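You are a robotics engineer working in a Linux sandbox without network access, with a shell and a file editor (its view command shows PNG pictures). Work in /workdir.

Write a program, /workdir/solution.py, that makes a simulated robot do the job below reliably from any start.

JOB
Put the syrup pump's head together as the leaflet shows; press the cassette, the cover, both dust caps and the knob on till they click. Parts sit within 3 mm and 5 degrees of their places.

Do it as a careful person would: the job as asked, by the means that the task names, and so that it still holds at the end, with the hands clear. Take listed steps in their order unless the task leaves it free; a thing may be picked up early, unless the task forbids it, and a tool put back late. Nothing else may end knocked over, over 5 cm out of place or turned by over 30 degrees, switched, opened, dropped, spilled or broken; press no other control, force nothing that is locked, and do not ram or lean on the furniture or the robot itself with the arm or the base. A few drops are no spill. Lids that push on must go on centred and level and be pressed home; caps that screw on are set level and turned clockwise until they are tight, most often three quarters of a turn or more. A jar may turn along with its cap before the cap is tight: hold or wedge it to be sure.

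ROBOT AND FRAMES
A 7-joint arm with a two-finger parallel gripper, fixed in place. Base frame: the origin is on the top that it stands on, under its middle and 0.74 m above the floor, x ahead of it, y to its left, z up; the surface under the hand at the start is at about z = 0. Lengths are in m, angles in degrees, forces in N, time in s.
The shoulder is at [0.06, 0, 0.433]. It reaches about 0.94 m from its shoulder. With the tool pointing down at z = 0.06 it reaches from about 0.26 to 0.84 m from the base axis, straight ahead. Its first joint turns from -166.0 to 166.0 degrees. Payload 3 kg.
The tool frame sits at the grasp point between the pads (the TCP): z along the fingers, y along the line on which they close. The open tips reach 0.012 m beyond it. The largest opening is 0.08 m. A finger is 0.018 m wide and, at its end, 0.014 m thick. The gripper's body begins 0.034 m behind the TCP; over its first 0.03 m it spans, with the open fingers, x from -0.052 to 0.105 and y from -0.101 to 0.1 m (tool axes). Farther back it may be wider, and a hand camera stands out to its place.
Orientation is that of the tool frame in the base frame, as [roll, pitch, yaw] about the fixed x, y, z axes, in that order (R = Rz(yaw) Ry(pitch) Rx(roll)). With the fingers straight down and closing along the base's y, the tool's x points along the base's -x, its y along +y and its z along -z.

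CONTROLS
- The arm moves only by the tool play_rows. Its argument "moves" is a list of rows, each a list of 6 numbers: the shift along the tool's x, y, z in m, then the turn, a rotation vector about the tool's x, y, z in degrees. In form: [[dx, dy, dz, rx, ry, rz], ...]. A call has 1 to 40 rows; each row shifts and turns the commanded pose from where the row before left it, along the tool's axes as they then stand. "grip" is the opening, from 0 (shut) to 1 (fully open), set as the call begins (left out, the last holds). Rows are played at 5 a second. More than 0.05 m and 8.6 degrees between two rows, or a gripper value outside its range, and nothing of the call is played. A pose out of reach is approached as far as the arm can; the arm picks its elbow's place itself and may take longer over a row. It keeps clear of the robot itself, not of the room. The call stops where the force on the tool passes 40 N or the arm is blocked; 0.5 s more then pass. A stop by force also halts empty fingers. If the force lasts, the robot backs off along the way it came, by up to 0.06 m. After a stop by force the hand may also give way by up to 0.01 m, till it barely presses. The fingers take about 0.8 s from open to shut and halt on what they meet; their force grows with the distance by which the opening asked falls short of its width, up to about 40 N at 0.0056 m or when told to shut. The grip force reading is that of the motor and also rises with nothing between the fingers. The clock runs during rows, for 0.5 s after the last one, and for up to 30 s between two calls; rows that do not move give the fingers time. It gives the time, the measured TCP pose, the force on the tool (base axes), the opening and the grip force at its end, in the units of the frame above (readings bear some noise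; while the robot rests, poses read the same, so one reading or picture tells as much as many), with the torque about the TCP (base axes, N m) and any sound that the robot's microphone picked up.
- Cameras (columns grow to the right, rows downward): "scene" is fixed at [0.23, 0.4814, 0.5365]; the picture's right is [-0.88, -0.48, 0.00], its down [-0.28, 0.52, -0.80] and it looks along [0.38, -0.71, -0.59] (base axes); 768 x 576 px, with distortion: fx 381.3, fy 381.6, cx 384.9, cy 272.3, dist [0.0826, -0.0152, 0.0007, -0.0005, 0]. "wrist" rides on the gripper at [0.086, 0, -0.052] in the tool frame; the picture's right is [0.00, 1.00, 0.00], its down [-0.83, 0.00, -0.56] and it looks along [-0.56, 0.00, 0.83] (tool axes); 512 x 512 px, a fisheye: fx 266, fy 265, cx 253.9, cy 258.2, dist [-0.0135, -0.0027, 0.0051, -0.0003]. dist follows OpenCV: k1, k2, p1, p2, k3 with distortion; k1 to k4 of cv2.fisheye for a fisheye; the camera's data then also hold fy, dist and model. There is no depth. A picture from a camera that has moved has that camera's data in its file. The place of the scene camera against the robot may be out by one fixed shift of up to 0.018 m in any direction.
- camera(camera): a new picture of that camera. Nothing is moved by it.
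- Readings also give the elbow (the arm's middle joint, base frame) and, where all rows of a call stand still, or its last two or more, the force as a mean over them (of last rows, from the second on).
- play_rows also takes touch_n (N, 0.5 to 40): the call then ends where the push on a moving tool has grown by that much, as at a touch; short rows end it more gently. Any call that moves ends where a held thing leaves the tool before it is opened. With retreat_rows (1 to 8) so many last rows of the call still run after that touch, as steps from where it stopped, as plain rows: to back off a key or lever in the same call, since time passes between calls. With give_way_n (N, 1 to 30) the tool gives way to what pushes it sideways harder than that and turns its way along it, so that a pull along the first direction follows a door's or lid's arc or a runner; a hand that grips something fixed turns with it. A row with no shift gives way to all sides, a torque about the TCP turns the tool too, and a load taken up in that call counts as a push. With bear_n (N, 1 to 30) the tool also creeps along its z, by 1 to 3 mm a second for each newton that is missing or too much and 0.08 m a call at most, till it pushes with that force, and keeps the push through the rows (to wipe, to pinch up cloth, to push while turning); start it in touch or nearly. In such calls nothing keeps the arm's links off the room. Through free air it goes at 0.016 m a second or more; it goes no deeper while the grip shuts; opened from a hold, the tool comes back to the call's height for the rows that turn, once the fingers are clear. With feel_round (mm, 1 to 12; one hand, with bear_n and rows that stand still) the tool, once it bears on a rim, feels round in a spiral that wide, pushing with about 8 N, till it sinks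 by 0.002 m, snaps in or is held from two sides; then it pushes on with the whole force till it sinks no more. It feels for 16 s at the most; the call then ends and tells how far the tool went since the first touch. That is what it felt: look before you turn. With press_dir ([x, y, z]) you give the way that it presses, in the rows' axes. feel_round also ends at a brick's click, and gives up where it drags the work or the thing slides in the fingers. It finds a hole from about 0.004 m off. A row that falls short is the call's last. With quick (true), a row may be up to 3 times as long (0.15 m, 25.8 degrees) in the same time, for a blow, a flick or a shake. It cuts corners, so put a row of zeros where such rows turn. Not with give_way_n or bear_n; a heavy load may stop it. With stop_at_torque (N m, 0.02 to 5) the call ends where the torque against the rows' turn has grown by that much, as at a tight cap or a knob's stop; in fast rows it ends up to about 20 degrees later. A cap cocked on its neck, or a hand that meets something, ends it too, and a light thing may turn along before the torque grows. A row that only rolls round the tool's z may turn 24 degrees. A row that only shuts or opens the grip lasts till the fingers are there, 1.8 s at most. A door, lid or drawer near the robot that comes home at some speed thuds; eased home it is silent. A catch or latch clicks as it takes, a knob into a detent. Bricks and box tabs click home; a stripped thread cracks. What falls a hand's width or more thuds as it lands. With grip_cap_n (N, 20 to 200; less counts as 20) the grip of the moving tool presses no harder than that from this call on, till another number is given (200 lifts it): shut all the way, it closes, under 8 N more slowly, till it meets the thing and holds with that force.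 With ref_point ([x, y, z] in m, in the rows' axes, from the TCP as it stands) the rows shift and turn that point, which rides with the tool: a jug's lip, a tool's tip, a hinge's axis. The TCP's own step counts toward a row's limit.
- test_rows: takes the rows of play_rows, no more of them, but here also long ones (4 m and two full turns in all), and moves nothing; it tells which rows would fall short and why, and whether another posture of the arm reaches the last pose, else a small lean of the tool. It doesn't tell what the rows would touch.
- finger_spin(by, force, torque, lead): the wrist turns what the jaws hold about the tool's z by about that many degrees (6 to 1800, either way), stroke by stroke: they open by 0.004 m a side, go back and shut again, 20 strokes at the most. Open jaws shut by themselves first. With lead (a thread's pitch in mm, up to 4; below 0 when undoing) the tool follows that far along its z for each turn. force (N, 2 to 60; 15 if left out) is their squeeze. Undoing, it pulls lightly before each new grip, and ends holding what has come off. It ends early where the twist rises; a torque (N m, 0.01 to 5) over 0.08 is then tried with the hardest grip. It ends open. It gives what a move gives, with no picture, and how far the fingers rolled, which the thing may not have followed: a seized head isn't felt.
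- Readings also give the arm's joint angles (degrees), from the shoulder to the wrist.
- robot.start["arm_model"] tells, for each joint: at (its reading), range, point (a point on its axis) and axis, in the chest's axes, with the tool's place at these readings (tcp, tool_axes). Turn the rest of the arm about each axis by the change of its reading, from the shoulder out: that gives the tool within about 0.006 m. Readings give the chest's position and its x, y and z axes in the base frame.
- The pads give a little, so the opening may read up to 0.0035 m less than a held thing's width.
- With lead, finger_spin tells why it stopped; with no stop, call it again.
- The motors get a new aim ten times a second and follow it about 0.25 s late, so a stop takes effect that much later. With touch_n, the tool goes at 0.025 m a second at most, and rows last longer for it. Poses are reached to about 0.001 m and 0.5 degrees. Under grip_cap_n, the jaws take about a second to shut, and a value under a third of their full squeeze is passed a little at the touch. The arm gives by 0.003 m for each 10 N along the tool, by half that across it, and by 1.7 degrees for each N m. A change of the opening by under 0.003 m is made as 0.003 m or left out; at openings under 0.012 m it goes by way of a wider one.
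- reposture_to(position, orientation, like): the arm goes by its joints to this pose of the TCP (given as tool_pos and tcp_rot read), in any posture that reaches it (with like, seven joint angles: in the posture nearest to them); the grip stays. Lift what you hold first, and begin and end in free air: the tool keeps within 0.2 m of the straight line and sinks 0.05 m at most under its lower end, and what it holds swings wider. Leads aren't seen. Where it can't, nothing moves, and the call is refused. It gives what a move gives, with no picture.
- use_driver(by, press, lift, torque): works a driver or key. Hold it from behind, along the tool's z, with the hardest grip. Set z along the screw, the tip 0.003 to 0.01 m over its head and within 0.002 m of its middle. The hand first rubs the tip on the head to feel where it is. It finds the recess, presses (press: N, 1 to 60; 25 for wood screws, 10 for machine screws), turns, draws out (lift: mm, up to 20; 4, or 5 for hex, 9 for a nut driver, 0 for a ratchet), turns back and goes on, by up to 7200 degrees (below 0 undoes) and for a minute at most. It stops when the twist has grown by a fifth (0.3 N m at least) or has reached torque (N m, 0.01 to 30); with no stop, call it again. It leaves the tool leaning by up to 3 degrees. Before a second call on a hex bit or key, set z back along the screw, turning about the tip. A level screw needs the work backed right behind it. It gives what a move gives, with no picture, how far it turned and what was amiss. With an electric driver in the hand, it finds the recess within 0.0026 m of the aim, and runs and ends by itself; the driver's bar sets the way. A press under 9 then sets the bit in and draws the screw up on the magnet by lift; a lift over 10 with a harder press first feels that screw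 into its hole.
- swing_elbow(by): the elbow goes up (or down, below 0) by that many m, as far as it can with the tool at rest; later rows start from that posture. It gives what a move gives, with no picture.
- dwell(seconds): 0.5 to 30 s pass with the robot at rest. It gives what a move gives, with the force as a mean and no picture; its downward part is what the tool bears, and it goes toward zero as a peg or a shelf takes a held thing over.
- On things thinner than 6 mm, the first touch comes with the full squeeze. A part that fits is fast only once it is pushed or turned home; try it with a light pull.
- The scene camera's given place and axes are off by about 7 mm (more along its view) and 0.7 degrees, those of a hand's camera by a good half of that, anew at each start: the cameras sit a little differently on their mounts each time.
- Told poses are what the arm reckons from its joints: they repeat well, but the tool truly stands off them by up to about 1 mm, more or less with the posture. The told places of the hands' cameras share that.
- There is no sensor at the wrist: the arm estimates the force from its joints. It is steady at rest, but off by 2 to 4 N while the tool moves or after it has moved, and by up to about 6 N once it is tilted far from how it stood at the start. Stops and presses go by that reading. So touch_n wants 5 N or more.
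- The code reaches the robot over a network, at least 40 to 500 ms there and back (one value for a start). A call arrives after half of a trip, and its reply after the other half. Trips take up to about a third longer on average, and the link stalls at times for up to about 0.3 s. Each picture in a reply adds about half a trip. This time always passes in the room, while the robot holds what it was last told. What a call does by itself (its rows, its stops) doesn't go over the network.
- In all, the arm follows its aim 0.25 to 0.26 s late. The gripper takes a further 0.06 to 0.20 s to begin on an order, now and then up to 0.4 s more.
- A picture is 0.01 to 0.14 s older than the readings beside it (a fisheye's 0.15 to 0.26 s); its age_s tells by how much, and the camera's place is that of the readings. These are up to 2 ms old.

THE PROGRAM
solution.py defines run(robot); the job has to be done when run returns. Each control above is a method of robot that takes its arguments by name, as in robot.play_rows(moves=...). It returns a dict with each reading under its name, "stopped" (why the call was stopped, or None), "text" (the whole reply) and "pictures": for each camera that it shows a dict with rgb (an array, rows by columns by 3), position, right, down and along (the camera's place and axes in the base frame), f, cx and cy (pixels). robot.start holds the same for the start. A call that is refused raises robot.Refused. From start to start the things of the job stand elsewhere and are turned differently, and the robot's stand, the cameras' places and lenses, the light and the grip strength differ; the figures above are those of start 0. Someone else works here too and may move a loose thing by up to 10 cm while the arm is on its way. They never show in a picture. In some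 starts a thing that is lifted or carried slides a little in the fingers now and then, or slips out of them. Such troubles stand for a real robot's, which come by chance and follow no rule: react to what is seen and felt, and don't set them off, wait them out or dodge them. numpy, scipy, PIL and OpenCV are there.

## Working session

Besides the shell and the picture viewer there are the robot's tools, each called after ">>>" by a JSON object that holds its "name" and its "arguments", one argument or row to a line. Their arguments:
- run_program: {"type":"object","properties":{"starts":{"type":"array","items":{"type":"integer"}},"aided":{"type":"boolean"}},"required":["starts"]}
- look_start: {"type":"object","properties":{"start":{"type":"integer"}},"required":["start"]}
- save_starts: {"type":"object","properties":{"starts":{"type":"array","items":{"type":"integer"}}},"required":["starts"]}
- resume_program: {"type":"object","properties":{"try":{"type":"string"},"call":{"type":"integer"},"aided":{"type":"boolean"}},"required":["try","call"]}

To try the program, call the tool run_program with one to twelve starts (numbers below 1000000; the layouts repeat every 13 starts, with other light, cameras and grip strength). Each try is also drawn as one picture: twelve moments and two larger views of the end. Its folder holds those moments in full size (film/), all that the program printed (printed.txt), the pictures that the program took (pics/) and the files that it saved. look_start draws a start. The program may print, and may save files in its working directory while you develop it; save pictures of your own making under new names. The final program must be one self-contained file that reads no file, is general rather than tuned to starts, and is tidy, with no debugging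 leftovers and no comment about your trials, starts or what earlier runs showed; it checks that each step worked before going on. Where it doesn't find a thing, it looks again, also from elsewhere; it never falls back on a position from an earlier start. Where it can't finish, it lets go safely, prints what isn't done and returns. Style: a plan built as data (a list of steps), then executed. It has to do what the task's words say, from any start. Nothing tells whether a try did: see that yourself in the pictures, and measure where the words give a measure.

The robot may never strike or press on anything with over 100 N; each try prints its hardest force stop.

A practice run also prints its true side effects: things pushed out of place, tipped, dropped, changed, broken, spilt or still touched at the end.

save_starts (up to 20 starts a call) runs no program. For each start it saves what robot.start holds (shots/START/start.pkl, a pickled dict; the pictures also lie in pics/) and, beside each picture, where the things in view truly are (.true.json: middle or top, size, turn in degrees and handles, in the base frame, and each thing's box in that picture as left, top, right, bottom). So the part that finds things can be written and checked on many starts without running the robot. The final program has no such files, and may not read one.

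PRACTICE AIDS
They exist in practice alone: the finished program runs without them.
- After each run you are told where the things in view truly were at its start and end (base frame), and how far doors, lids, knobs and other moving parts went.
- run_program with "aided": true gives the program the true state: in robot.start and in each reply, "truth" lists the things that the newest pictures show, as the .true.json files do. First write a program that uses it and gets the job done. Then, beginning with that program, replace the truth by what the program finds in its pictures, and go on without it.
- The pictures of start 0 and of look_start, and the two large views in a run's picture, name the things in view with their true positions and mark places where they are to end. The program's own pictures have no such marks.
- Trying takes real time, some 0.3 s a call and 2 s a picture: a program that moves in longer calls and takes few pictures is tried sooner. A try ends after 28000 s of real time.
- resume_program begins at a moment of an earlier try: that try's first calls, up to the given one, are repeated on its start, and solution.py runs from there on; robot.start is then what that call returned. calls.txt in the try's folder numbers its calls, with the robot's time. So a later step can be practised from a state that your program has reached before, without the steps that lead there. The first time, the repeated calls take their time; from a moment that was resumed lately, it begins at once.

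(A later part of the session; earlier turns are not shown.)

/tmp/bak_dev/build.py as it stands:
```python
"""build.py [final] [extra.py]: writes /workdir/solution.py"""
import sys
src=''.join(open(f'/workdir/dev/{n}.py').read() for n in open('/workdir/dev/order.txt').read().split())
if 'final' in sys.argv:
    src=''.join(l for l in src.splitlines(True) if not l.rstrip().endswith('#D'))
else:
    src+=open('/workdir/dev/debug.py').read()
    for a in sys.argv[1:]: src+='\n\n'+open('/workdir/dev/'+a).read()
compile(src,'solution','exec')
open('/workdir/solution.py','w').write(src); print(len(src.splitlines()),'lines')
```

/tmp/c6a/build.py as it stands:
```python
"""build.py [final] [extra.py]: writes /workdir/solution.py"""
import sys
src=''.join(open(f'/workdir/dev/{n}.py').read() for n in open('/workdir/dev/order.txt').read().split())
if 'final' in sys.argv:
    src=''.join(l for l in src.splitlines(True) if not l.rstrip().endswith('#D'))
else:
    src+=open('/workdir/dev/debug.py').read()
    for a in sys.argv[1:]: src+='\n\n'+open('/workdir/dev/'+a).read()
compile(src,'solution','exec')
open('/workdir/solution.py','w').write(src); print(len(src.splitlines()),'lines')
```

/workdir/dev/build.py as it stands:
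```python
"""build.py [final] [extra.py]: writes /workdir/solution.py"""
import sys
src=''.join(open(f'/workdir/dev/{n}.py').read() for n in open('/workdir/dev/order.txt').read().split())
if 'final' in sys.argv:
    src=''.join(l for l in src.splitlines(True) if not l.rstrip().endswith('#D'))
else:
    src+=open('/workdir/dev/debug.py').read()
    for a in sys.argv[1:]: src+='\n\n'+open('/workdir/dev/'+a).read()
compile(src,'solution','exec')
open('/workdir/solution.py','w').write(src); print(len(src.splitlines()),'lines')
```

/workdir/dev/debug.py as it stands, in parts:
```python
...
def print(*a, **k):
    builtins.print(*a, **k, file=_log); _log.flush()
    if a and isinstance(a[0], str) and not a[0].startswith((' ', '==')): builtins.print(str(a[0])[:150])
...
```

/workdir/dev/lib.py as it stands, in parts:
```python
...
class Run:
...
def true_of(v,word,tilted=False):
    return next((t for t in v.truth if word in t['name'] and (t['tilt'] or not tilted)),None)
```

```bash
cd /workdir/dev; python3 build.py; cat brief.sh; awk 'length>120 && !/#D/' v_*.py
```

```text
1929 lines
#!/bin/bash
# brief.sh run : steps, grasps, setbacks only
grep -v '^  cal\|^  case\|swung.*\] $\|^   \. \|^  way [1-9]\|^   view\|^  loose\|^  base\|^  gap\|^  part\|kept$\|^  seated\|pressed True\|^  drive' /workdir/runs/$1/log.txt | grep -v "^  askew\|^  mouth" | sed "s/^  refused.*/ refused/" | uniq | sed 's/\.00//g; s/  grasp (.* yaw/ g/; s/ onto.*//' | cut -c1-${2:-110} | awk '/^==/{printf "\n%s:", $0; next} {printf " %s;", $0}'; echo
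```

>>> {"name": "run_program", "arguments": {
  "starts": [142],
  "aided": true
}}

```text
start 142: the program ran to its end; ended at 720 s after 442 calls; force stops 0; side effects: none; picture: runs/041_start142/film.png
truly, at the start (base frame, m): pump drive middle [0.453, -0.124, 0.063], turned 180.0 degrees; pump rotor middle [0.628, -0.125, 0.027], turned 180.0 degrees; pump roller middle [0.724, -0.015, 0.019], turned 90.0 degrees; pump roller middle [0.669, -0.015, 0.019], turned 90.0 degrees; pump roller middle [0.614, -0.015, 0.019], turned 90.0 degrees; pump roller middle [0.559, -0.014, 0.019], turned 90.0 degrees; star plate middle [0.723, -0.125, 0.021], turned 180.0 degrees; tube cassette middle [0.248, -0.125, 0.035], turned 180.0 degrees; clear pump cover middle [0.189, 0.013, 0.023], turned 90.0 degrees; red dust cap middle [0.279, 0.012, 0.019], turned 90.0 degrees; yellow dust cap middle [0.334, 0.012, 0.019], turned 90.0 degrees; speed knob middle [0.414, 0.011, 0.019], turned 90.0 degrees
truly, at the end (base frame, m): pump drive middle [0.453, -0.124, 0.063], turned 180.0 degrees; pump rotor middle [0.475, -0.136, 0.091], turned -180.0 degrees; pump roller middle [0.461, -0.15, 0.088], turned 86.0 degrees; pump roller middle [0.489, -0.122, 0.088], turned 133.0 degrees; pump roller middle [0.461, -0.122, 0.088], turned -30.0 degrees; star plate middle [0.475, -0.136, 0.099], turned 179.0 degrees; tube cassette middle [0.475, -0.128, 0.097], turned 180.0 degrees; clear pump cover middle [0.475, -0.136, 0.117], turned 74.0 degrees; red dust cap middle [0.507, -0.085, 0.12], turned 149.0 degrees; yellow dust cap middle [0.444, -0.085, 0.119], turned 90.0 degrees; speed knob middle [0.383, -0.088, 0.081], turned 165.0 degrees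; green parts board middle [0.453, -0.064, 0.01], turned 180.0 degrees; dosing pump leaflet middle [0.239, -0.352, 0.133], turned 175.0 degrees
knob onto the spindle: the knob is not where it was
```

```bash
cd /workdir/dev; ./brief.sh 041_start142; grep -c "^   \. " ../runs/041_start142/log.txt; grep "under plate\|  held\|  seated" ../runs/041_start142/log.txt | cut -c1-120
```

```text
== finding the parts:
== rotor:  g 0 tilt 0);
== first roller:  g -135 tilt 0);
== second roller:  g -45 tilt 0);
== third roller:  g 15 tilt 0);
== fourth roller:  g 75 tilt 15);
== star plate over the pins:  g -90 tilt 0);
== cassette:  g -180 tilt 10);
== cover:  g 0 tilt 25);   under plate 3.5688288983766085;
== red cap:   swung [  2.  20.  -0. 170.   0. -10.   3.] OTHER;  g -0 tilt 5);
== yellow cap:  g 135 tilt 0);
== knob: knob;
== knob:  g 105 tilt 0);
296
  held [ 0.34  0.12 -0.43] [-0.03 -0.49  0.01] 0.85 0.85 kept
  seated (-0.48 -0.44 0.56 yaw 0.16 tilt 0.00) [1.05, 0.98]
  held [ 0.   -0.01 -0.93] [ 0.  0. -0.] 0.98 0.98 kept
  seated (-0.37 0.45 -0.59 yaw -0.00 tilt 0.00) [0.92, 0.91]
  held [-0.    0.06  0.16] [-0.  0. -0.] 0.83 0.83 kept
  seated (-0.54 -0.52 -0.12 yaw -0.00 tilt 0.00) [0.68, 0.85]
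  held [-0.    0.29 -0.55] [ 0. -0.  0.] 0.86 0.86 kept
  seated (0.05 -0.83 -0.25 yaw -0.00 tilt 0.00) [0.84, 0.87]
  held [0.   0.05 0.  ] [0. 0. 0.] 0.64 0.64 kept
  seated (-0.17 -0.44 -0.10 yaw 0.00 tilt 0.00) [0.0, 0.76]
  held [ 0.12  0.2  -0.07] [0.05 0.17 0.09] 0.78 0.78 kept
  seated (-0.15 -0.13 0.14 yaw -0.77 tilt 0.00) [0.72, 0.91]
  held [-0.15  0.   -0.55] [ 0.07 -0.17 -0.09] 0.84 0.84 kept
  seated (-0.01 -0.38 0.88 yaw -0.23 tilt 0.00) [0.91, 0.92]
  seated (0.02 -0.51 -0.26 yaw -0.22 tilt 0.00) [0.86, 0.96]
  under plate 3.5688288983766085
  held [-0.    0.45  0.18] [ 0.  0. -0.] 1.06 1.06 kept
  seated (-0.35 -0.09 1.45 yaw -0.00 tilt 0.00) [1.04, 1.05]
  seated (0.20 -0.03 0.71 yaw -0.00 tilt 0.00) [1.03, 0.86]
  held [ 0.    0.38 -0.35] [ 0. -0. -0.] 0.77 0.77 kept
  seated (0.05 0.45 1.19 yaw 0.00 tilt 0.00) [0.91, 0.63]
  seated (-0.01 0.48 0.57 yaw 0.00 tilt 0.00) [0.9, 0.73]
  held [ 0.    0.33 -0.74] [-0.  0. -0.] 0.91 0.91 kept
  seated (-0.32 0.26 -0.26 yaw -0.00 tilt 0.00) [0.88, 0.84]
  held [ 0.    0.24 -0.67] [-0. -0. -0.] 0.88 0.88 kept
  seated (-0.14 0.32 0.32 yaw -0.00 tilt 0.00) [0.86, 0.83]
  seated (0.09 -0.50 -0.63 yaw -0.00 tilt 0.00) [0.96, 0.75]
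```

>>> {"name": "run_program", "arguments": {
  "starts": [131,132,133,134,135,136,137,138,139,140,141,143],
  "aided": true
}}

```text
start 131: the program ran to its end; ended at 673 s after 418 calls; force stops 0; side effects: none; picture: runs/042_start131/film.png
truly, at the start (base frame, m): pump drive middle [0.468, -0.077, 0.063], turned -180.0 degrees; pump rotor middle [0.643, -0.076, 0.027], turned -180.0 degrees; pump roller middle [0.737, 0.035, 0.019], turned 90.0 degrees; pump roller middle [0.682, 0.034, 0.019], turned 90.0 degrees; pump roller middle [0.627, 0.034, 0.019], turned 90.0 degrees; pump roller middle [0.572, 0.034, 0.019], turned 90.0 degrees; star plate middle [0.738, -0.075, 0.021], turned -180.0 degrees; tube cassette middle [0.263, -0.08, 0.035], turned -180.0 degrees; clear pump cover middle [0.202, 0.056, 0.023], turned 90.0 degrees; red dust cap middle [0.292, 0.057, 0.019], turned 90.0 degrees; yellow dust cap middle [0.347, 0.057, 0.019], turned 90.0 degrees; speed knob middle [0.427, 0.058, 0.019], turned 90.0 degrees; green parts board middle [0.467, -0.017, 0.01], turned -180.0 degrees
truly, at the end (base frame, m): pump drive middle [0.468, -0.077, 0.063], turned -180.0 degrees; pump rotor middle [0.49, -0.089, 0.091], turned -179.0 degrees; pump roller middle [0.505, -0.074, 0.088], turned 80.0 degrees; pump roller middle [0.476, -0.075, 0.088], turned 97.0 degrees; pump roller middle [0.477, -0.103, 0.088], turned 44.0 degrees; star plate middle [0.491, -0.089, 0.099], turned -179.0 degrees; tube cassette middle [0.49, -0.081, 0.097], turned -180.0 degrees; clear pump cover middle [0.49, -0.089, 0.117], turned -120.0 degrees; red dust cap middle [0.521, -0.038, 0.12], turned 90.0 degrees; yellow dust cap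 middle [0.459, -0.038, 0.119], turned 90.0 degrees; speed knob middle [0.398, -0.042, 0.081], turned 165.0 degrees; green parts board middle [0.468, -0.017, 0.01], turned -180.0 degrees; dosing pump leaflet middle [0.151, -0.301, 0.133], turned -179.0 degrees

start 132: the program ran to its end; ended at 620 s after 415 calls; force stops 1, the hardest at 40 N; side effects: none; picture: runs/042_start132/film.png
truly, at the start (base frame, m): pump drive middle [0.477, -0.115, 0.063], turned -179.0 degrees; pump rotor middle [0.651, -0.113, 0.027], turned -179.0 degrees; pump roller middle [0.745, -0.001, 0.019], turned 91.0 degrees; pump roller middle [0.69, -0.002, 0.019], turned 91.0 degrees; pump roller middle [0.635, -0.003, 0.019], turned 91.0 degrees; pump roller middle [0.58, -0.004, 0.019], turned 91.0 degrees; star plate middle [0.746, -0.111, 0.021], turned -179.0 degrees; tube cassette middle [0.272, -0.12, 0.035], turned -179.0 degrees; clear pump cover middle [0.21, 0.016, 0.023], turned 91.0 degrees; red dust cap middle [0.3, 0.018, 0.019], turned 91.0 degrees; yellow dust cap middle [0.355, 0.018, 0.019], turned 91.0 degrees; speed knob middle [0.435, 0.019, 0.019], turned 91.0 degrees; green parts board middle [0.476, -0.055, 0.01], turned -179.0 degrees
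truly, at the end (base frame, m): pump drive middle [0.477, -0.115, 0.063], turned -179.0 degrees; pump rotor middle [0.499, -0.127, 0.091], turned -179.0 degrees; pump roller middle [0.485, -0.113, 0.088], turned 96.0 degrees; pump roller middle [0.513, -0.112, 0.088], turned 132.0 degrees; pump roller middle [0.486, -0.141, 0.088], turned 48.0 degrees; star plate middle [0.499, -0.127, 0.099], turned -178.0 degrees; tube cassette middle [0.499, -0.119, 0.097], turned -179.0 degrees; clear pump cover middle [0.499, -0.127, 0.117], turned -104.0 degrees; red dust cap middle [0.529, -0.075, 0.12], turned 91.0 degrees; yellow dust cap middle [0.467, -0.076, 0.119], turned 91.0 degrees; speed knob middle [0.406, -0.08, 0.081], turned 166.0 degrees; green parts board middle [0.476, -0.055, 0.01], turned -179.0 degrees; dosing pump leaflet middle [0.198, -0.336, 0.133], turned 177.0 degrees

start 133: the program ran to its end; ended at 923 s after 470 calls; force stops 0; side effects: none; picture: runs/042_start133/film.png
truly, at the start (base frame, m): pump drive middle [0.461, -0.075, 0.063], turned 180.0 degrees; pump rotor middle [0.636, -0.076, 0.027], turned 180.0 degrees; pump roller middle [0.732, 0.033, 0.019], turned 90.0 degrees; pump roller middle [0.677, 0.034, 0.019], turned 90.0 degrees; pump roller middle [0.622, 0.034, 0.019], turned 90.0 degrees; pump roller middle [0.567, 0.035, 0.019], turned 90.0 degrees; star plate middle [0.731, -0.077, 0.021], turned 180.0 degrees; tube cassette middle [0.256, -0.075, 0.035], turned 180.0 degrees; clear pump cover middle [0.197, 0.062, 0.023], turned 90.0 degrees; red dust cap middle [0.287, 0.062, 0.019], turned 90.0 degrees; yellow dust cap middle [0.342, 0.061, 0.019], turned 90.0 degrees; speed knob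 middle [0.422, 0.061, 0.019], turned 90.0 degrees; green parts board middle [0.461, -0.015, 0.01], turned 180.0 degrees; dosing pump leaflet middle [0.137, -0.323, 0.133], turned -175.0 degrees; three line pump unit middle [0.43, -0.545, 0.03], turned 0.0 degrees
truly, at the end (base frame, m): pump drive middle [0.461, -0.075, 0.063], turned 180.0 degrees; pump rotor middle [0.483, -0.087, 0.091], turned -179.0 degrees; pump roller middle [0.497, -0.073, 0.088], turned -26.0 degrees; pump roller middle [0.47, -0.101, 0.088], turned 45.0 degrees; pump roller middle [0.469, -0.073, 0.088], turned 51.0 degrees; star plate middle [0.484, -0.087, 0.099], turned -179.0 degrees; tube cassette middle [0.483, -0.079, 0.097], turned 180.0 degrees; clear pump cover middle [0.483, -0.087, 0.117], turned 90.0 degrees; red dust cap middle [0.515, -0.036, 0.119], turned 90.0 degrees; yellow dust cap middle [0.453, -0.036, 0.12], turned 90.0 degrees; speed knob middle [0.391, -0.038, 0.081], turned 165.0 degrees; green parts board middle [0.462, -0.015, 0.01], turned 180.0 degrees; dosing pump leaflet middle [0.137, -0.323, 0.133], turned -175.0 degrees
first roller onto its pin: the roller is not where it was
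second roller onto its pin: the roller slipped out of the fingers

start 134: the program ran to its end; ended at 663 s after 425 calls; force stops 0; side effects: none; picture: runs/042_start134/film.png
truly, at the start (base frame, m): pump drive middle [0.46, -0.116, 0.063], turned -178.0 degrees; pump rotor middle [0.635, -0.11, 0.027], turned -178.0 degrees; pump roller middle [0.726, 0.002, 0.019], turned 92.0 degrees; pump roller middle [0.672, 0.001, 0.019], turned 92.0 degrees; pump roller middle [0.617, -0.001, 0.019], turned 92.0 degrees; pump roller middle [0.562, -0.003, 0.019], turned 92.0 degrees; star plate middle [0.73, -0.108, 0.021], turned -178.0 degrees; tube cassette middle [0.255, -0.124, 0.035], turned -178.0 degrees; clear pump cover middle [0.191, 0.011, 0.023], turned 92.0 degrees; red dust cap middle [0.281, 0.014, 0.019], turned 92.0 degrees; yellow dust cap middle [0.336, 0.016, 0.019], turned 92.0 degrees; speed knob middle [0.416, 0.018, 0.019], turned 92.0 degrees; green parts board middle [0.458, -0.056, 0.01], turned -178.0 degrees; dosing pump leaflet middle [0.225, -0.344, 0.133], turned 177.0 degrees
truly, at the end (base frame, m): pump drive middle [0.46, -0.116, 0.063], turned -178.0 degrees; pump rotor middle [0.483, -0.127, 0.091], turned -179.0 degrees; pump roller middle [0.469, -0.141, 0.088], turned 73.0 degrees; pump roller middle [0.468, -0.113, 0.088], turned 93.0 degrees; pump roller middle [0.497, -0.112, 0.088], turned 75.0 degrees; star plate middle [0.483, -0.127, 0.099], turned -179.0 degrees; tube cassette middle [0.482, -0.119, 0.097], turned -178.0 degrees; clear pump cover middle [0.482, -0.127, 0.117], turned 76.0 degrees; red dust cap middle [0.512, -0.075, 0.119], turned 129.0 degrees; yellow dust cap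 middle [0.45, -0.077, 0.12], turned 86.0 degrees; speed knob middle [0.389, -0.082, 0.081], turned 166.0 degrees; green parts board middle [0.458, -0.056, 0.01], turned -178.0 degrees; dosing pump leaflet middle [0.225, -0.344, 0.133], turned 177.0 degrees

start 135: the program ran to its end; ended at 800 s after 419 calls; force stops 0; side effects: none; picture: runs/042_start135/film.png
truly, at the start (base frame, m): pump drive middle [0.499, -0.112, 0.063], turned 179.0 degrees; pump rotor middle [0.674, -0.115, 0.027], turned 179.0 degrees; pump roller middle [0.771, -0.007, 0.019], turned 89.0 degrees; pump roller middle [0.716, -0.006, 0.019], turned 89.0 degrees; pump roller middle [0.661, -0.005, 0.019], turned 89.0 degrees; pump roller middle [0.606, -0.004, 0.019], turned 89.0 degrees; star plate middle [0.769, -0.117, 0.021], turned 179.0 degrees; tube cassette middle [0.294, -0.111, 0.035], turned 179.0 degrees; clear pump cover middle [0.236, 0.027, 0.023], turned 89.0 degrees; red dust cap middle [0.326, 0.026, 0.019], turned 89.0 degrees; yellow dust cap middle [0.381, 0.025, 0.019], turned 89.0 degrees; speed knob middle [0.461, 0.023, 0.019], turned 89.0 degrees; green parts board middle [0.5, -0.052, 0.01], turned 179.0 degrees
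truly, at the end (base frame, m): pump drive middle [0.499, -0.112, 0.063], turned 179.0 degrees; pump rotor middle [0.521, -0.124, 0.091], turned -180.0 degrees; pump roller middle [0.536, -0.11, 0.088], turned 76.0 degrees; pump roller middle [0.507, -0.111, 0.088], turned 92.0 degrees; pump roller middle [0.508, -0.138, 0.088], turned 45.0 degrees; star plate middle [0.522, -0.124, 0.099], turned 180.0 degrees; tube cassette middle [0.521, -0.117, 0.097], turned 179.0 degrees; clear pump cover middle [0.521, -0.125, 0.117], turned -121.0 degrees; red dust cap middle [0.553, -0.074, 0.12], turned 149.0 degrees; yellow dust cap middle [0.491, -0.073, 0.119], turned 89.0 degrees; speed knob middle [0.43, -0.075, 0.081], turned 164.0 degrees; green parts board middle [0.5, -0.052, 0.01], turned 179.0 degrees

start 136: the program ran to its end; ended at 658 s after 426 calls; force stops 0; side effects: none; picture: runs/042_start136/film.png
truly, at the start (base frame, m): pump drive middle [0.3, -0.414, 0.063], turned 135.0 degrees; pump rotor middle [0.424, -0.537, 0.027], turned 135.0 degrees; pump roller middle [0.569, -0.527, 0.019], turned 45.0 degrees; pump roller middle [0.53, -0.488, 0.019], turned 45.0 degrees; pump roller middle [0.491, -0.449, 0.019], turned 45.0 degrees; pump roller middle [0.452, -0.41, 0.019], turned 45.0 degrees; star plate middle [0.491, -0.605, 0.021], turned 135.0 degrees; tube cassette middle [0.154, -0.27, 0.035], turned 135.0 degrees; clear pump cover middle [0.209, -0.131, 0.023], turned 45.0 degrees; red dust cap middle [0.272, -0.195, 0.019], turned 45.0 degrees; yellow dust cap middle [0.311, -0.233, 0.019], turned 45.0 degrees; speed knob middle [0.368, -0.29, 0.019], turned 45.0 degrees; dosing pump leaflet middle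 [-0.078, -0.364, 0.133], turned 136.0 degrees
truly, at the end (base frame, m): pump drive middle [0.301, -0.414, 0.063], turned 135.0 degrees; pump rotor middle [0.308, -0.438, 0.091], turned 135.0 degrees; pump roller middle [0.308, -0.418, 0.088], turned 49.0 degrees; pump roller middle [0.328, -0.438, 0.088], turned 88.0 degrees; pump roller middle [0.288, -0.438, 0.088], turned 1.0 degrees; star plate middle [0.308, -0.438, 0.099], turned 135.0 degrees; tube cassette middle [0.313, -0.432, 0.097], turned 135.0 degrees; clear pump cover middle [0.308, -0.438, 0.117], turned 135.0 degrees; red dust cap middle [0.366, -0.424, 0.12], turned 105.0 degrees; yellow dust cap middle [0.322, -0.38, 0.12], turned 45.0 degrees; speed knob middle [0.277, -0.339, 0.081], turned 135.0 degrees; green parts board middle [0.343, -0.371, 0.01], turned 135.0 degrees; dosing pump leaflet middle [-0.078, -0.364, 0.133], turned 136.0 degrees

start 137: the program ran to its end; ended at 715 s after 451 calls; force stops 0; side effects: none; picture: runs/042_start137/film.png
truly, at the start (base frame, m): pump drive middle [0.497, -0.113, 0.063], turned 179.0 degrees; pump rotor middle [0.672, -0.115, 0.027], turned 179.0 degrees; pump roller middle [0.768, -0.006, 0.019], turned 89.0 degrees; pump roller middle [0.713, -0.005, 0.019], turned 89.0 degrees; pump roller middle [0.658, -0.005, 0.019], turned 89.0 degrees; pump roller middle [0.603, -0.004, 0.019], turned 89.0 degrees; star plate middle [0.767, -0.116, 0.021], turned 179.0 degrees; tube cassette middle [0.292, -0.112, 0.035], turned 179.0 degrees; clear pump cover middle [0.233, 0.026, 0.023], turned 89.0 degrees; red dust cap middle [0.323, 0.025, 0.019], turned 89.0 degrees; yellow dust cap middle [0.378, 0.024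, 0.019], turned 89.0 degrees; speed knob middle [0.458, 0.023, 0.019], turned 89.0 degrees; green parts board middle [0.497, -0.053, 0.01], turned 179.0 degrees
truly, at the end (base frame, m): pump drive middle [0.497, -0.113, 0.063], turned 179.0 degrees; pump rotor middle [0.519, -0.125, 0.091], turned -180.0 degrees; pump roller middle [0.533, -0.11, 0.088], turned 75.0 degrees; pump roller middle [0.505, -0.111, 0.088], turned 98.0 degrees; pump roller middle [0.505, -0.139, 0.088], turned 44.0 degrees; star plate middle [0.519, -0.125, 0.099], turned -179.0 degrees; tube cassette middle [0.519, -0.117, 0.097], turned 179.0 degrees; clear pump cover middle [0.519, -0.125, 0.117], turned -121.0 degrees; red dust cap middle [0.551, -0.075, 0.12], turned 146.0 degrees; yellow dust cap middle [0.488, -0.073, 0.119], turned 82.0 degrees; speed knob middle [0.427, -0.076, 0.081], turned 164.0 degrees; green parts board middle [0.497, -0.053, 0.01], turned 179.0 degrees; dosing pump leaflet middle [0.185, -0.353, 0.133], turned 174.0 degrees
yellow cap onto the yellow port: the yellow cap slipped out of the fingers

start 138: the program ran to its end; ended at 653 s after 417 calls; force stops 1, the hardest at 40 N; side effects: none; picture: runs/042_start138/film.png
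truly, at the start (base frame, m): pump drive middle [0.469, -0.069, 0.063], turned 179.0 degrees; pump rotor middle [0.644, -0.072, 0.027], turned 179.0 degrees; pump roller middle [0.742, 0.035, 0.019], turned 89.0 degrees; pump roller middle [0.687, 0.037, 0.019], turned 89.0 degrees; pump roller middle [0.632, 0.038, 0.019], turned 89.0 degrees; pump roller middle [0.577, 0.039, 0.019], turned 89.0 degrees; star plate middle [0.739, -0.075, 0.021], turned 179.0 degrees; tube cassette middle [0.264, -0.066, 0.035], turned 179.0 degrees; clear pump cover middle [0.207, 0.072, 0.023], turned 89.0 degrees; red dust cap middle [0.297, 0.07, 0.019], turned 89.0 degrees; yellow dust cap middle [0.352, 0.069, 0.019], turned 89.0 degrees; speed knob middle [0.432, 0.067, 0.019], turned 89.0 degrees; green parts board middle [0.471, -0.009, 0.01], turned 179.0 degrees
truly, at the end (base frame, m): pump drive middle [0.469, -0.069, 0.063], turned 179.0 degrees; pump rotor middle [0.492, -0.081, 0.091], turned 179.0 degrees; pump roller middle [0.478, -0.067, 0.088], turned 92.0 degrees; pump roller middle [0.506, -0.067, 0.088], turned -51.0 degrees; pump roller middle [0.478, -0.095, 0.088], turned 43.0 degrees; star plate middle [0.492, -0.081, 0.099], turned 178.0 degrees; tube cassette middle [0.491, -0.073, 0.097], turned 179.0 degrees; clear pump cover middle [0.491, -0.081, 0.117], turned -121.0 degrees; red dust cap middle [0.523, -0.031, 0.119], turned 88.0 degrees; yellow dust cap middle [0.461, -0.03, 0.119], turned 89.0 degrees; speed knob middle [0.4, -0.031, 0.081], turned 164.0 degrees; green parts board middle [0.471, -0.009, 0.01], turned 179.0 degrees; dosing pump leaflet middle [0.135, -0.298, 0.133], turned -175.0 degrees

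start 139: the program ran to its end; ended at 909 s after 454 calls; force stops 0; side effects: none; picture: runs/042_start139/film.png
truly, at the start (base frame, m): pump drive middle [0.3, -0.414, 0.063], turned 135.0 degrees; pump rotor middle [0.424, -0.537, 0.027], turned 135.0 degrees; pump roller middle [0.569, -0.527, 0.019], turned 45.0 degrees; pump roller middle [0.53, -0.488, 0.019], turned 45.0 degrees; pump roller middle [0.491, -0.449, 0.019], turned 45.0 degrees; pump roller middle [0.452, -0.41, 0.019], turned 45.0 degrees; star plate middle [0.491, -0.605, 0.021], turned 135.0 degrees; tube cassette middle [0.154, -0.27, 0.035], turned 135.0 degrees; clear pump cover middle [0.209, -0.131, 0.023], turned 45.0 degrees; red dust cap middle [0.272, -0.195, 0.019], turned 45.0 degrees; yellow dust cap middle [0.311, -0.233, 0.019], turned 45.0 degrees; speed knob middle [0.368, -0.29, 0.019], turned 45.0 degrees; green parts board middle [0.343, -0.371, 0.01], turned 135.0 degrees
truly, at the end (base frame, m): pump drive middle [0.301, -0.414, 0.063], turned 135.0 degrees; pump rotor middle [0.308, -0.438, 0.091], turned 135.0 degrees; pump roller middle [0.308, -0.419, 0.088], turned 48.0 degrees; pump roller middle [0.328, -0.439, 0.088], turned 44.0 degrees; pump roller middle [0.288, -0.438, 0.088], turned -1.0 degrees; star plate middle [0.308, -0.439, 0.099], turned 134.0 degrees; tube cassette middle [0.313, -0.432, 0.097], turned 135.0 degrees; clear pump cover middle [0.308, -0.438, 0.117], turned 136.0 degrees; red dust cap middle [0.366, -0.424, 0.12], turned 105.0 degrees; yellow dust cap middle [0.322, -0.38, 0.119], turned 45.0 degrees; speed knob middle [0.277, -0.339, 0.081], turned 120.0 degrees; green parts board middle [0.343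, -0.371, 0.01], turned 135.0 degrees; dosing pump leaflet middle [-0.1, -0.36, 0.133], turned 146.0 degrees
third roller onto its pin: the roller slipped out of the fingers

start 140: the program ran to its end; ended at 695 s after 435 calls; force stops 0; side effects: none; picture: runs/042_start140/film.png
truly, at the start (base frame, m): pump drive middle [0.458, -0.068, 0.063], turned 179.0 degrees; pump rotor middle [0.633, -0.07, 0.027], turned 179.0 degrees; pump roller middle [0.729, 0.039, 0.019], turned 89.0 degrees; pump roller middle [0.674, 0.04, 0.019], turned 89.0 degrees; pump roller middle [0.619, 0.04, 0.019], turned 89.0 degrees; pump roller middle [0.564, 0.041, 0.019], turned 89.0 degrees; star plate middle [0.728, -0.071, 0.021], turned 179.0 degrees; tube cassette middle [0.253, -0.067, 0.035], turned 179.0 degrees; clear pump cover middle [0.195, 0.071, 0.023], turned 89.0 degrees; red dust cap middle [0.285, 0.07, 0.019], turned 89.0 degrees; yellow dust cap middle [0.34, 0.069, 0.019], turned 89.0 degrees; speed knob middle [0.42, 0.068, 0.019], turned 89.0 degrees; dosing pump leaflet middle [0.178, -0.306, 0.133], turned 177.0 degrees; lime syrup canister middle [0.205, -0.545, 0.043], turned 0.0 degrees; three line pump unit middle [0.43, -0.545, 0.03], turned 0.0 degrees; cola syrup canister middle [0.13, -0.545, 0.043], turned 0.0 degrees
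truly, at the end (base frame, m): pump drive middle [0.458, -0.068, 0.063], turned 179.0 degrees; pump rotor middle [0.48, -0.08, 0.091], turned 179.0 degrees; pump roller middle [0.466, -0.094, 0.088], turned 89.0 degrees; pump roller middle [0.466, -0.066, 0.088], turned 45.0 degrees; pump roller middle [0.494, -0.066, 0.088], turned -135.0 degrees; star plate middle [0.48, -0.08, 0.099], turned 179.0 degrees; tube cassette middle [0.48, -0.072, 0.097], turned 179.0 degrees; clear pump cover middle [0.48, -0.08, 0.117], turned -106.0 degrees; red dust cap middle [0.512, -0.029, 0.12], turned 90.0 degrees; yellow dust cap middle [0.45, -0.028, 0.12], turned 89.0 degrees; speed knob middle [0.389, -0.031, 0.081], turned 165.0 degrees; green parts board middle [0.459, -0.008, 0.01], turned 179.0 degrees; dosing pump leaflet middle [0.178, -0.306, 0.133], turned 177.0 degrees

start 141: the program ran to its end; ended at 719 s after 413 calls; force stops 0; side effects: none; picture: runs/042_start141/film.png
truly, at the start (base frame, m): pump drive middle [0.48, -0.075, 0.063], turned -179.0 degrees; pump rotor middle [0.655, -0.071, 0.027], turned -179.0 degrees; pump roller middle [0.748, 0.041, 0.019], turned 91.0 degrees; pump roller middle [0.693, 0.04, 0.019], turned 91.0 degrees; pump roller middle [0.638, 0.039, 0.019], turned 91.0 degrees; pump roller middle [0.583, 0.037, 0.019], turned 91.0 degrees; star plate middle [0.75, -0.069, 0.021], turned -179.0 degrees; tube cassette middle [0.276, -0.082, 0.035], turned -179.0 degrees; clear pump cover middle [0.212, 0.053, 0.023], turned 91.0 degrees; red dust cap middle [0.302, 0.055, 0.019], turned 91.0 degrees; yellow dust cap middle [0.357, 0.057, 0.019], turned 91.0 degrees; speed knob middle [0.437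, 0.059, 0.019], turned 91.0 degrees; green parts board middle [0.479, -0.015, 0.01], turned -179.0 degrees; dosing pump leaflet middle [0.144, -0.322, 0.133], turned -175.0 degrees
truly, at the end (base frame, m): pump drive middle [0.481, -0.075, 0.063], turned -179.0 degrees; pump rotor middle [0.503, -0.086, 0.091], turned -178.0 degrees; pump roller middle [0.49, -0.101, 0.088], turned 68.0 degrees; pump roller middle [0.489, -0.073, 0.088], turned 103.0 degrees; pump roller middle [0.517, -0.072, 0.088], turned -47.0 degrees; star plate middle [0.503, -0.086, 0.099], turned -179.0 degrees; tube cassette middle [0.503, -0.079, 0.097], turned -178.0 degrees; clear pump cover middle [0.503, -0.087, 0.117], turned -119.0 degrees; red dust cap middle [0.533, -0.035, 0.12], turned 76.0 degrees; yellow dust cap middle [0.47, -0.037, 0.119], turned 91.0 degrees; speed knob middle [0.41, -0.041, 0.081], turned 167.0 degrees; green parts board middle [0.479, -0.015, 0.01], turned -179.0 degrees

start 143: the program ran to its end; ended at 822 s after 510 calls; force stops 0; side effects: none; picture: runs/042_start143/film.png
truly, at the start (base frame, m): pump drive middle [0.457, -0.07, 0.063], turned 179.0 degrees; pump rotor middle [0.632, -0.074, 0.027], turned 179.0 degrees; pump roller middle [0.729, 0.034, 0.019], turned 89.0 degrees; pump roller middle [0.675, 0.035, 0.019], turned 89.0 degrees; pump roller middle [0.62, 0.036, 0.019], turned 89.0 degrees; pump roller middle [0.565, 0.037, 0.019], turned 89.0 degrees; star plate middle [0.727, -0.076, 0.021], turned 179.0 degrees; tube cassette middle [0.252, -0.068, 0.035], turned 179.0 degrees; clear pump cover middle [0.195, 0.071, 0.023], turned 89.0 degrees; red dust cap middle [0.285, 0.069, 0.019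], turned 89.0 degrees; yellow dust cap middle [0.34, 0.067, 0.019], turned 89.0 degrees; speed knob middle [0.42, 0.066, 0.019], turned 89.0 degrees; dosing pump leaflet middle [0.228, -0.306, 0.133], turned -178.0 degrees; lime syrup canister middle [0.205, -0.545, 0.043], turned 0.0 degrees; three line pump unit middle [0.43, -0.545, 0.03], turned 0.0 degrees; cola syrup canister middle [0.13, -0.545, 0.043], turned 0.0 degrees
truly, at the end (base frame, m): pump drive middle [0.457, -0.07, 0.063], turned 179.0 degrees; pump rotor middle [0.479, -0.083, 0.091], turned 180.0 degrees; pump roller middle [0.465, -0.097, 0.088], turned 78.0 degrees; pump roller middle [0.465, -0.069, 0.088], turned 90.0 degrees; pump roller middle [0.493, -0.069, 0.088], turned -48.0 degrees; star plate middle [0.48, -0.083, 0.099], turned 180.0 degrees; tube cassette middle [0.479, -0.075, 0.097], turned 179.0 degrees; clear pump cover middle [0.479, -0.083, 0.117], turned 73.0 degrees; red dust cap middle [0.512, -0.032, 0.12], turned 88.0 degrees; yellow dust cap middle [0.449, -0.031, 0.12], turned 88.0 degrees; speed knob middle [0.388, -0.033, 0.081], turned 164.0 degrees; green parts board middle [0.459, -0.01, 0.01], turned 179.0 degrees; dosing pump leaflet middle [0.228, -0.306, 0.133], turned -178.0 degrees
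third roller onto its pin: the roller slipped out of the fingers
cassette onto the posts: the cassette is not where it was
cassette onto the posts: the cassette is not where it was
```

```bash
cd /workdir/dev; ./brief.sh 042_start143 | grep -i "cassette\|third"; grep -n -A14 "^== cassette" ../runs/042_start143/log.txt | grep -v "^[0-9]*-   \. " | cut -c1-170 | head -40
```

```text
== third roller:  g 15 tilt 0); third roller;
== third roller:  g 15 tilt 0);
== cassette:  g -180 tilt 15); cassette;
== cassette:  g 0 tilt 25); cassette;
== cassette:  g 0 tilt 25);   under plate 19.527586987078138;
384:== cassette onto the posts
385-  way 1 to (321.88 -78.04 113.93 yaw -1.39 tilt 3.00)
387-  swung [-17.  15.  -0. 172.   0.  -4. -15.] 
388-   view 65
390-  grasp (0.00 -50.50 35.00 yaw -180.00 tilt 15.00)
391-  way 1 to (258.86 -26.23 67.88 yaw -1.50 tilt 15.99)
393-  swung [ -3.  24.  -2. 172.   1.   1.  -5.] 
395-   view 66
396-  part (251.32 -76.55 9.70 yaw 178.49 tilt 0.00) -> (251.32 -76.55 9.67 yaw 178.49 tilt 0.00) [-0.38  0.54] [0.96, 0.06, 0.07]
397-cassette onto the posts: the cassette is not where it was
398:== cassette onto the posts
401-  way 3 to (653.89 -82.02 180.00 yaw -91.29 tilt 0.00)
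403-  swung [ -5.  16.  -2. 145.  -0.  30.  39.] 
405-  swung [ -8.  26.  -0. 117.  -0.  38.  83.] 
407-  swung [ -8.  31.  -0. 116.  -0.  33.  83.] 
408-   view 67
409-  loose [('knob', 421, 64, 10, 1.85), ('cover', 196, 70, 10, 1.78), ('red cap', 287, 68, 10, 1.66), ('yellow cap', 341, 66, 10, 1.45)]
410-  way 1 to (253.99 -72.99 180.00 yaw -91.29 tilt 27.00)
412-  swung [-21.  -6.   0. 172.  -0.  41.  71.] 
--
432:== cassette onto the posts
435-  way 4 to (653.89 -82.02 180.00 yaw -91.29 tilt 0.00)
437-  swung [  -9.    7.   -7.  172.   -4.   37. -185.] 
439-  swung [ -8.  12.  -3. 145.  -2.  41. -50.] 
441-  swung [ -8.  26.  -0. 117.  -0.  38.  83.] 
443-  swung [ -8.  31.  -0. 116.  -0.  33.  83.] 
444-   view 71
445-  loose [('knob', 421, 64, 10, 1.85), ('cover', 195, 70, 10, 1.76), ('red cap', 286, 68, 10, 1.68), ('yellow cap', 341, 66, 10, 1.45)]
446-  way 1 to (253.99 -72.99 180.00 yaw -91.29 tilt 27.00)
```

View /workdir/runs/042_start143/film.png

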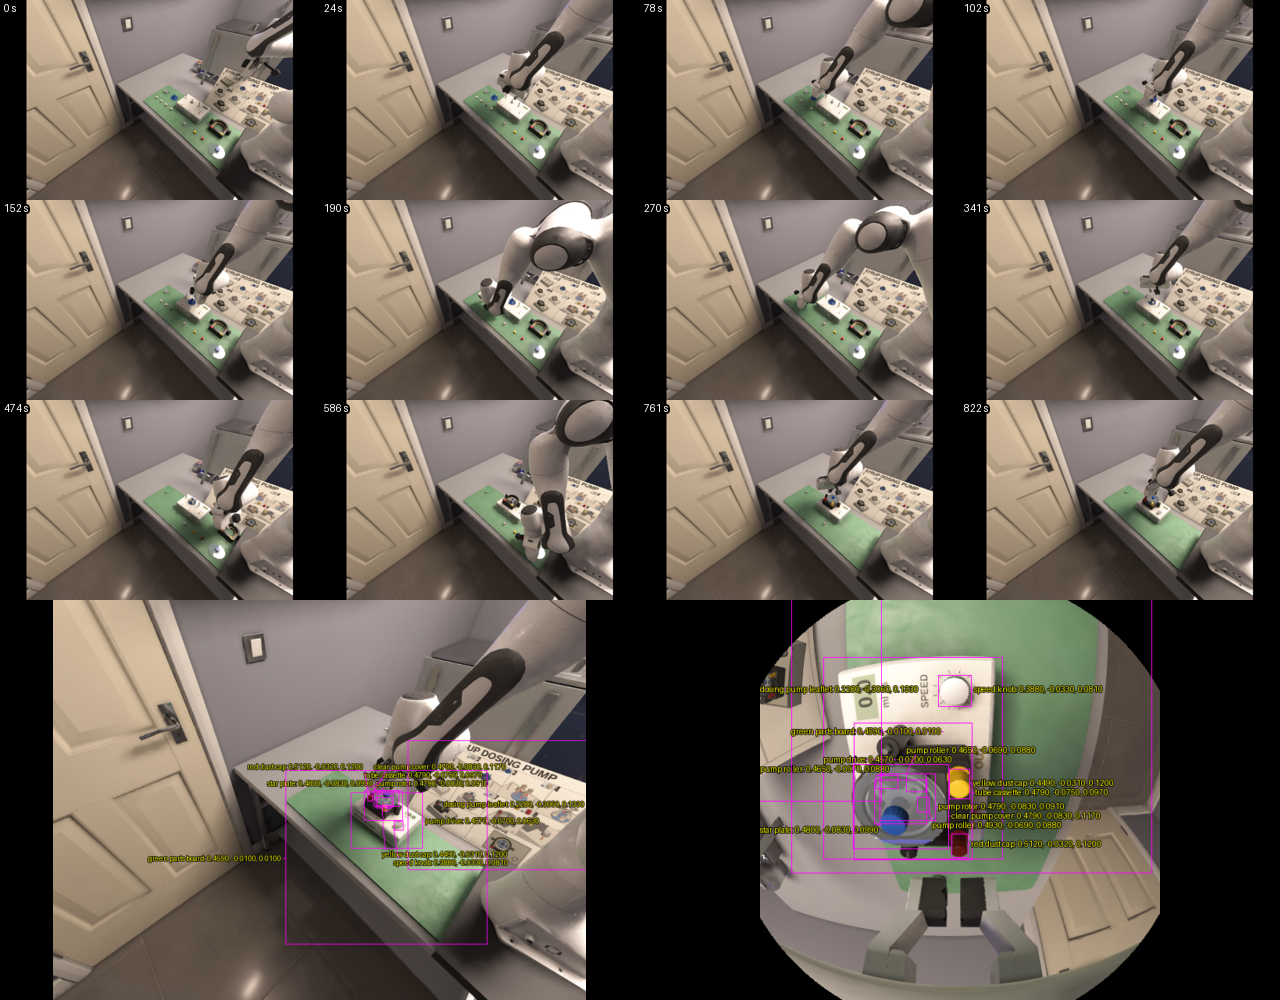

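```bash
cd /workdir/dev; sed -n 412,475p ../runs/042_start143/log.txt | grep -v "swung" | cut -c1-170; cat > t.py <<'E'
from lib import *
R=Run('/workdir/runs/042_start143')
for i in range(65,76): print(i,true_of(R[i],'cassette'))
E
python3 t.py
```

```text
   view 68
  loose [('knob', 421, 64, 10, 1.85), ('cover', 195, 70, 10, 1.76), ('red cap', 286, 68, 10, 1.68), ('cassette', 195, -97, 10, 1.6), ('yellow cap', 341, 66, 10, 1.45)]
  way 1 to (264.38 -106.39 139.73 yaw -7.61 tilt 19.00)
   . t421.6 p[ 264.4 -106.6  139.3] e[0. 0. 0.] r[0. 0. 0.] F[ 1.5 -0.3  1. ] o36.3 J[-22, 5, -5, 172, 2, 23, -21]
   view 69
   . t425.6 p[ 264.4 -106.6  139.6] e[0.  0.  0.3] r[ 0.   0.  -0.1] F[1.1 0.7 1.2] o29.3 J[-22, 4, -5, 172, 2, 23, -21]
  grasp (-0.00 -50.50 35.00 yaw 0.00 tilt 25.00)
  way 3 to (211.48 -48.69 65.60 yaw 172.48 tilt 25.98)
   . t431.1 p[ 373.9 -100.8  175.2] e[0. 0. 0.] r[0. 0. 0.] F[-0.4 -3.2  1.6] o29.3 J[-14, 9, -3, 151, -5, 46, -185]
   . t432.5 p[210.9 -48.5 116.1] e[0. 0. 0.] r[0. 0. 0.] F[ 0.5 -3.5  1.4] o29.3 J[-10, 12, -5, 172, -4, 29, -184]
   . t433.7 p[211.2 -48.6  75.3] e[0. 0. 0.] r[0. 0. 0.] F[ 0.2 -1.7  1.7] o29.3 J[-8, 23, -5, 172, -1, 12, -185]
   . t434.9 p[211.7 -49.2  66.6] e[ 0.2 -0.5  1. ] r[ 0.1 -0.1 -0.1] F[ 0.3 -0.2  1.3] o29.3 J[-9, 26, -5, 172, -1, 8, -185]
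   view 70
  part (194.79 -97.42 8.85 yaw 172.44 tilt 0.00) -> (194.78 -97.52 8.98 yaw 172.45 tilt 0.00) [-0.07 -0.45] [0.91, 0.23, 0.32]
cassette onto the posts: the cassette is not where it was
== cassette onto the posts
   . t437.2 p[211.6 -49.2  66.6] e[-0.1  0.   0. ] r[-0.  0.  0.] F[ 0.3 -0.1  1.3] o36.3 J[-9, 26, -5, 172, -1, 8, -185]
   . t439.0 p[211.4 -49.1  96. ] e[-0.2  0.1 -0.6] r[-0.2  0.1  0. ] F[-0.7  0.6 -0.1] o36.3 J[-8, 17, -6, 172, -2, 23, -185]
  way 4 to (653.89 -82.02 180.00 yaw -91.29 tilt 0.00)
   . t440.8 p[211.3 -49.3 136.4] e[0. 0. 0.] r[0. 0. 0.] F[ 1.1 -1.2 -0.3] o36.3 J[-8, 6, -7, 172, -4, 37, -185]
   . t444.8 p[443.1 -84.2 177.6] e[0. 0. 0.] r[0. 0. 0.] F[ 1.3 -0.8 -1. ] o36.3 J[-8, 12, -4, 145, -2, 41, -51]
   . t448.8 p[653.8 -81.9 219.9] e[0. 0. 0.] r[0. 0. 0.] F[ 0.4  0.7 -0.7] o36.3 J[-7, 26, -1, 116, 1, 38, 83]
   . t449.7 p[654.2 -82.2 180.2] e[0. 0. 0.] r[0. 0. 0.] F[-0.2 -1.6  2.9] o36.3 J[-7, 31, -1, 116, 1, 34, 83]
   view 71
  loose [('knob', 421, 64, 10, 1.85), ('cover', 195, 70, 10, 1.76), ('red cap', 286, 68, 10, 1.68), ('yellow cap', 341, 66, 10, 1.45)]
  way 1 to (253.99 -72.99 180.00 yaw -91.29 tilt 27.00)
   . t454.5 p[253.5 -72.6 180.1] e[0. 0. 0.] r[0. 0. 0.] F[ 0.5 -1.2  0.1] o36.3 J[-21, -6, 0, 172, 0, 41, 71]
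   view 72
  loose [('knob', 421, 64, 10, 1.85), ('cover', 195, 70, 10, 1.73), ('red cap', 285, 68, 10, 1.71), ('yellow cap', 341, 66, 10, 1.42), ('cassette', 195, -97, 10, 1.35)]
  way 1 to (264.40 -106.57 139.84 yaw -7.61 tilt 19.00)
   . t462.9 p[ 265.1 -106.5  139.5] e[0. 0. 0.] r[0. 0. 0.] F[ 1.3 -2.2  2.1] o36.3 J[-23, 5, -4, 172, 1, 23, -20]
   view 73
   . t466.8 p[ 265.  -106.5  139.6] e[-0.1  0.   0.1] r[ 0.   0.  -0.1] F[ 1.4 -2.3  2.1] o29.3 J[-23, 5, -4, 172, 1, 23, -20]
  grasp (0.00 -50.50 35.00 yaw 0.00 tilt 25.00)
  way 3 to (211.70 -48.54 66.47 yaw 172.36 tilt 25.99)
   . t472.2 p[ 374.5 -101.   171.5] e[0. 0. 0.] r[0. 0. 0.] F[ 0.7 -0.7 -0.9] o29.3 J[-14, 10, -2, 151, -5, 46, -184]
   . t473.7 p[210.7 -48.1 116.5] e[0. 0. 0.] r[0. 0. 0.] F[ 0.  -2.3  0.8] o29.3 J[-10, 12, -5, 172, -4, 30, -184]
   . t474.9 p[211.4 -48.8  76.5] e[0. 0. 0.] r[0. 0. 0.] F[ 0.1 -1.9  1. ] o29.3 J[-8, 23, -6, 172, -2, 13, -184]
   . t476.3 p[211.8 -48.2  66.4] e[ 0.1  0.3 -0.1] r[-0.  -0.3 -0. ] F[0.7 0.3 1.4] o29.3 J[-9, 26, -5, 173, -2, 7, -184]
   view 74
  part (194.89 -97.23 9.71 yaw 172.32 tilt 0.00) -> (194.83 -97.48 10.43 yaw 172.26 tilt 0.00) [-0.12 -0.22] [0.85, 0.71, 0.72]
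   . t479.6 p[201.9 -47.4  45.1] e[ 0.3  0.  -0.3] r[0.3 0.2 0. ] F[ 2.  -0.2  0.8] o29.3 J[-10, 33, -4, 172, -2, 1, -184]
   . t481.6 p[201.9 -47.4  45. ] e[ 0.3  0.  -0.4] r[0.3 0.2 0. ] F[0.7 0.6 1.6] o18.7 J[-10, 33, -4, 172, -2, 0, -184]
   . t483.2 p[204.2 -47.7  54.5] e[ 0.1  0.1 -0.4] r[0.3 0.2 0. ] F[ 0.8 -1.6 -2.2] o18.7 J[-10, 30, -5, 172, -3, 3, -184]
  under plate 19.527586987078138
   . t485.2 p[224.  -47.8  54.8] e[ 0.3 -0.  -0.1] r[ 0.1 -0.2 -0. ] F[-1.2 -0.4 -1.4] o18.7 J[-9, 29, -4, 170, -3, 6, -183]
   . t488.5 p[223.5 -48.2 139.6] e[-0.2 -0.4 -0.3] r[ 0.1 -0.2 -0.1] F[ 1.4 -1.3 -1.7] o18.7 J[-8, 5, -7, 172, -3, 36, -184]
  way 2 to (353.93 -66.48 132.76 yaw 178.59 tilt 25.20)
   . t490.2 p[354.5 -66.7 172.9] e[0. 0. 0.] r[0. 0. 0.] F[-0.9 -1.6 -2. ] o18.7 J[-6, 6, -5, 157, -6, 42, -185]
65 {'name': 'tube cassette', 'centre': [0.252, -0.068, 0.035], 'size': [0.128, 0.104, 0.05], 'yaw': 179.0, 'tilt': 0, 'foot_top_z': [0.01, 0.06]}
66 {'name': 'tube cassette', 'centre': [0.196, -0.088, 0.035], 'size': [0.128, 0.104, 0.05], 'yaw': 173.0, 'tilt': 0, 'foot_top_z': [0.01, 0.06]}
67 {'name': 'tube cassette', 'centre': [0.196, -0.088, 0.035], 'size': [0.128, 0.104, 0.05], 'yaw': 173.0, 'tilt': 0, 'foot_top_z': [0.01, 0.06]}
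68 {'name': 'tube cassette', 'centre': [0.196, -0.088, 0.035], 'size': [0.128, 0.104, 0.05], 'yaw': 173.0, 'tilt': 0, 'foot_top_z': [0.01, 0.06]}
69 {'name': 'tube cassette', 'centre': [0.196, -0.088, 0.035], 'size': [0.128, 0.104, 0.05], 'yaw': 173.0, 'tilt': 0, 'foot_top_z': [0.01, 0.06]}
70 {'name': 'tube cassette', 'centre': [0.196, -0.088, 0.035], 'size': [0.128, 0.104, 0.05], 'yaw': 173.0, 'tilt': 0, 'foot_top_z': [0.01, 0.06]}
71 {'name': 'tube cassette', 'centre': [0.196, -0.088, 0.035], 'size': [0.128, 0.104, 0.05], 'yaw': 173.0, 'tilt': 0, 'foot_top_z': [0.01, 0.06]}
72 {'name': 'tube cassette', 'centre': [0.196, -0.088, 0.035], 'size': [0.128, 0.104, 0.05], 'yaw': 173.0, 'tilt': 0, 'foot_top_z': [0.01, 0.06]}
73 {'name': 'tube cassette', 'centre': [0.196, -0.088, 0.035], 'size': [0.128, 0.104, 0.05], 'yaw': 173.0, 'tilt': 0, 'foot_top_z': [0.01, 0.06]}
74 {'name': 'tube cassette', 'centre': [0.196, -0.088, 0.035], 'size': [0.128, 0.104, 0.05], 'yaw': 173.0, 'tilt': 0, 'foot_top_z': [0.01, 0.06]}
75 {'name': 'tube cassette', 'centre': [0.353, -0.108, 0.123], 'size': [0.128, 0.104, 0.05], 'yaw': 179.0, 'tilt': 0, 'foot_top_z': [0.097, 0.148]}
```

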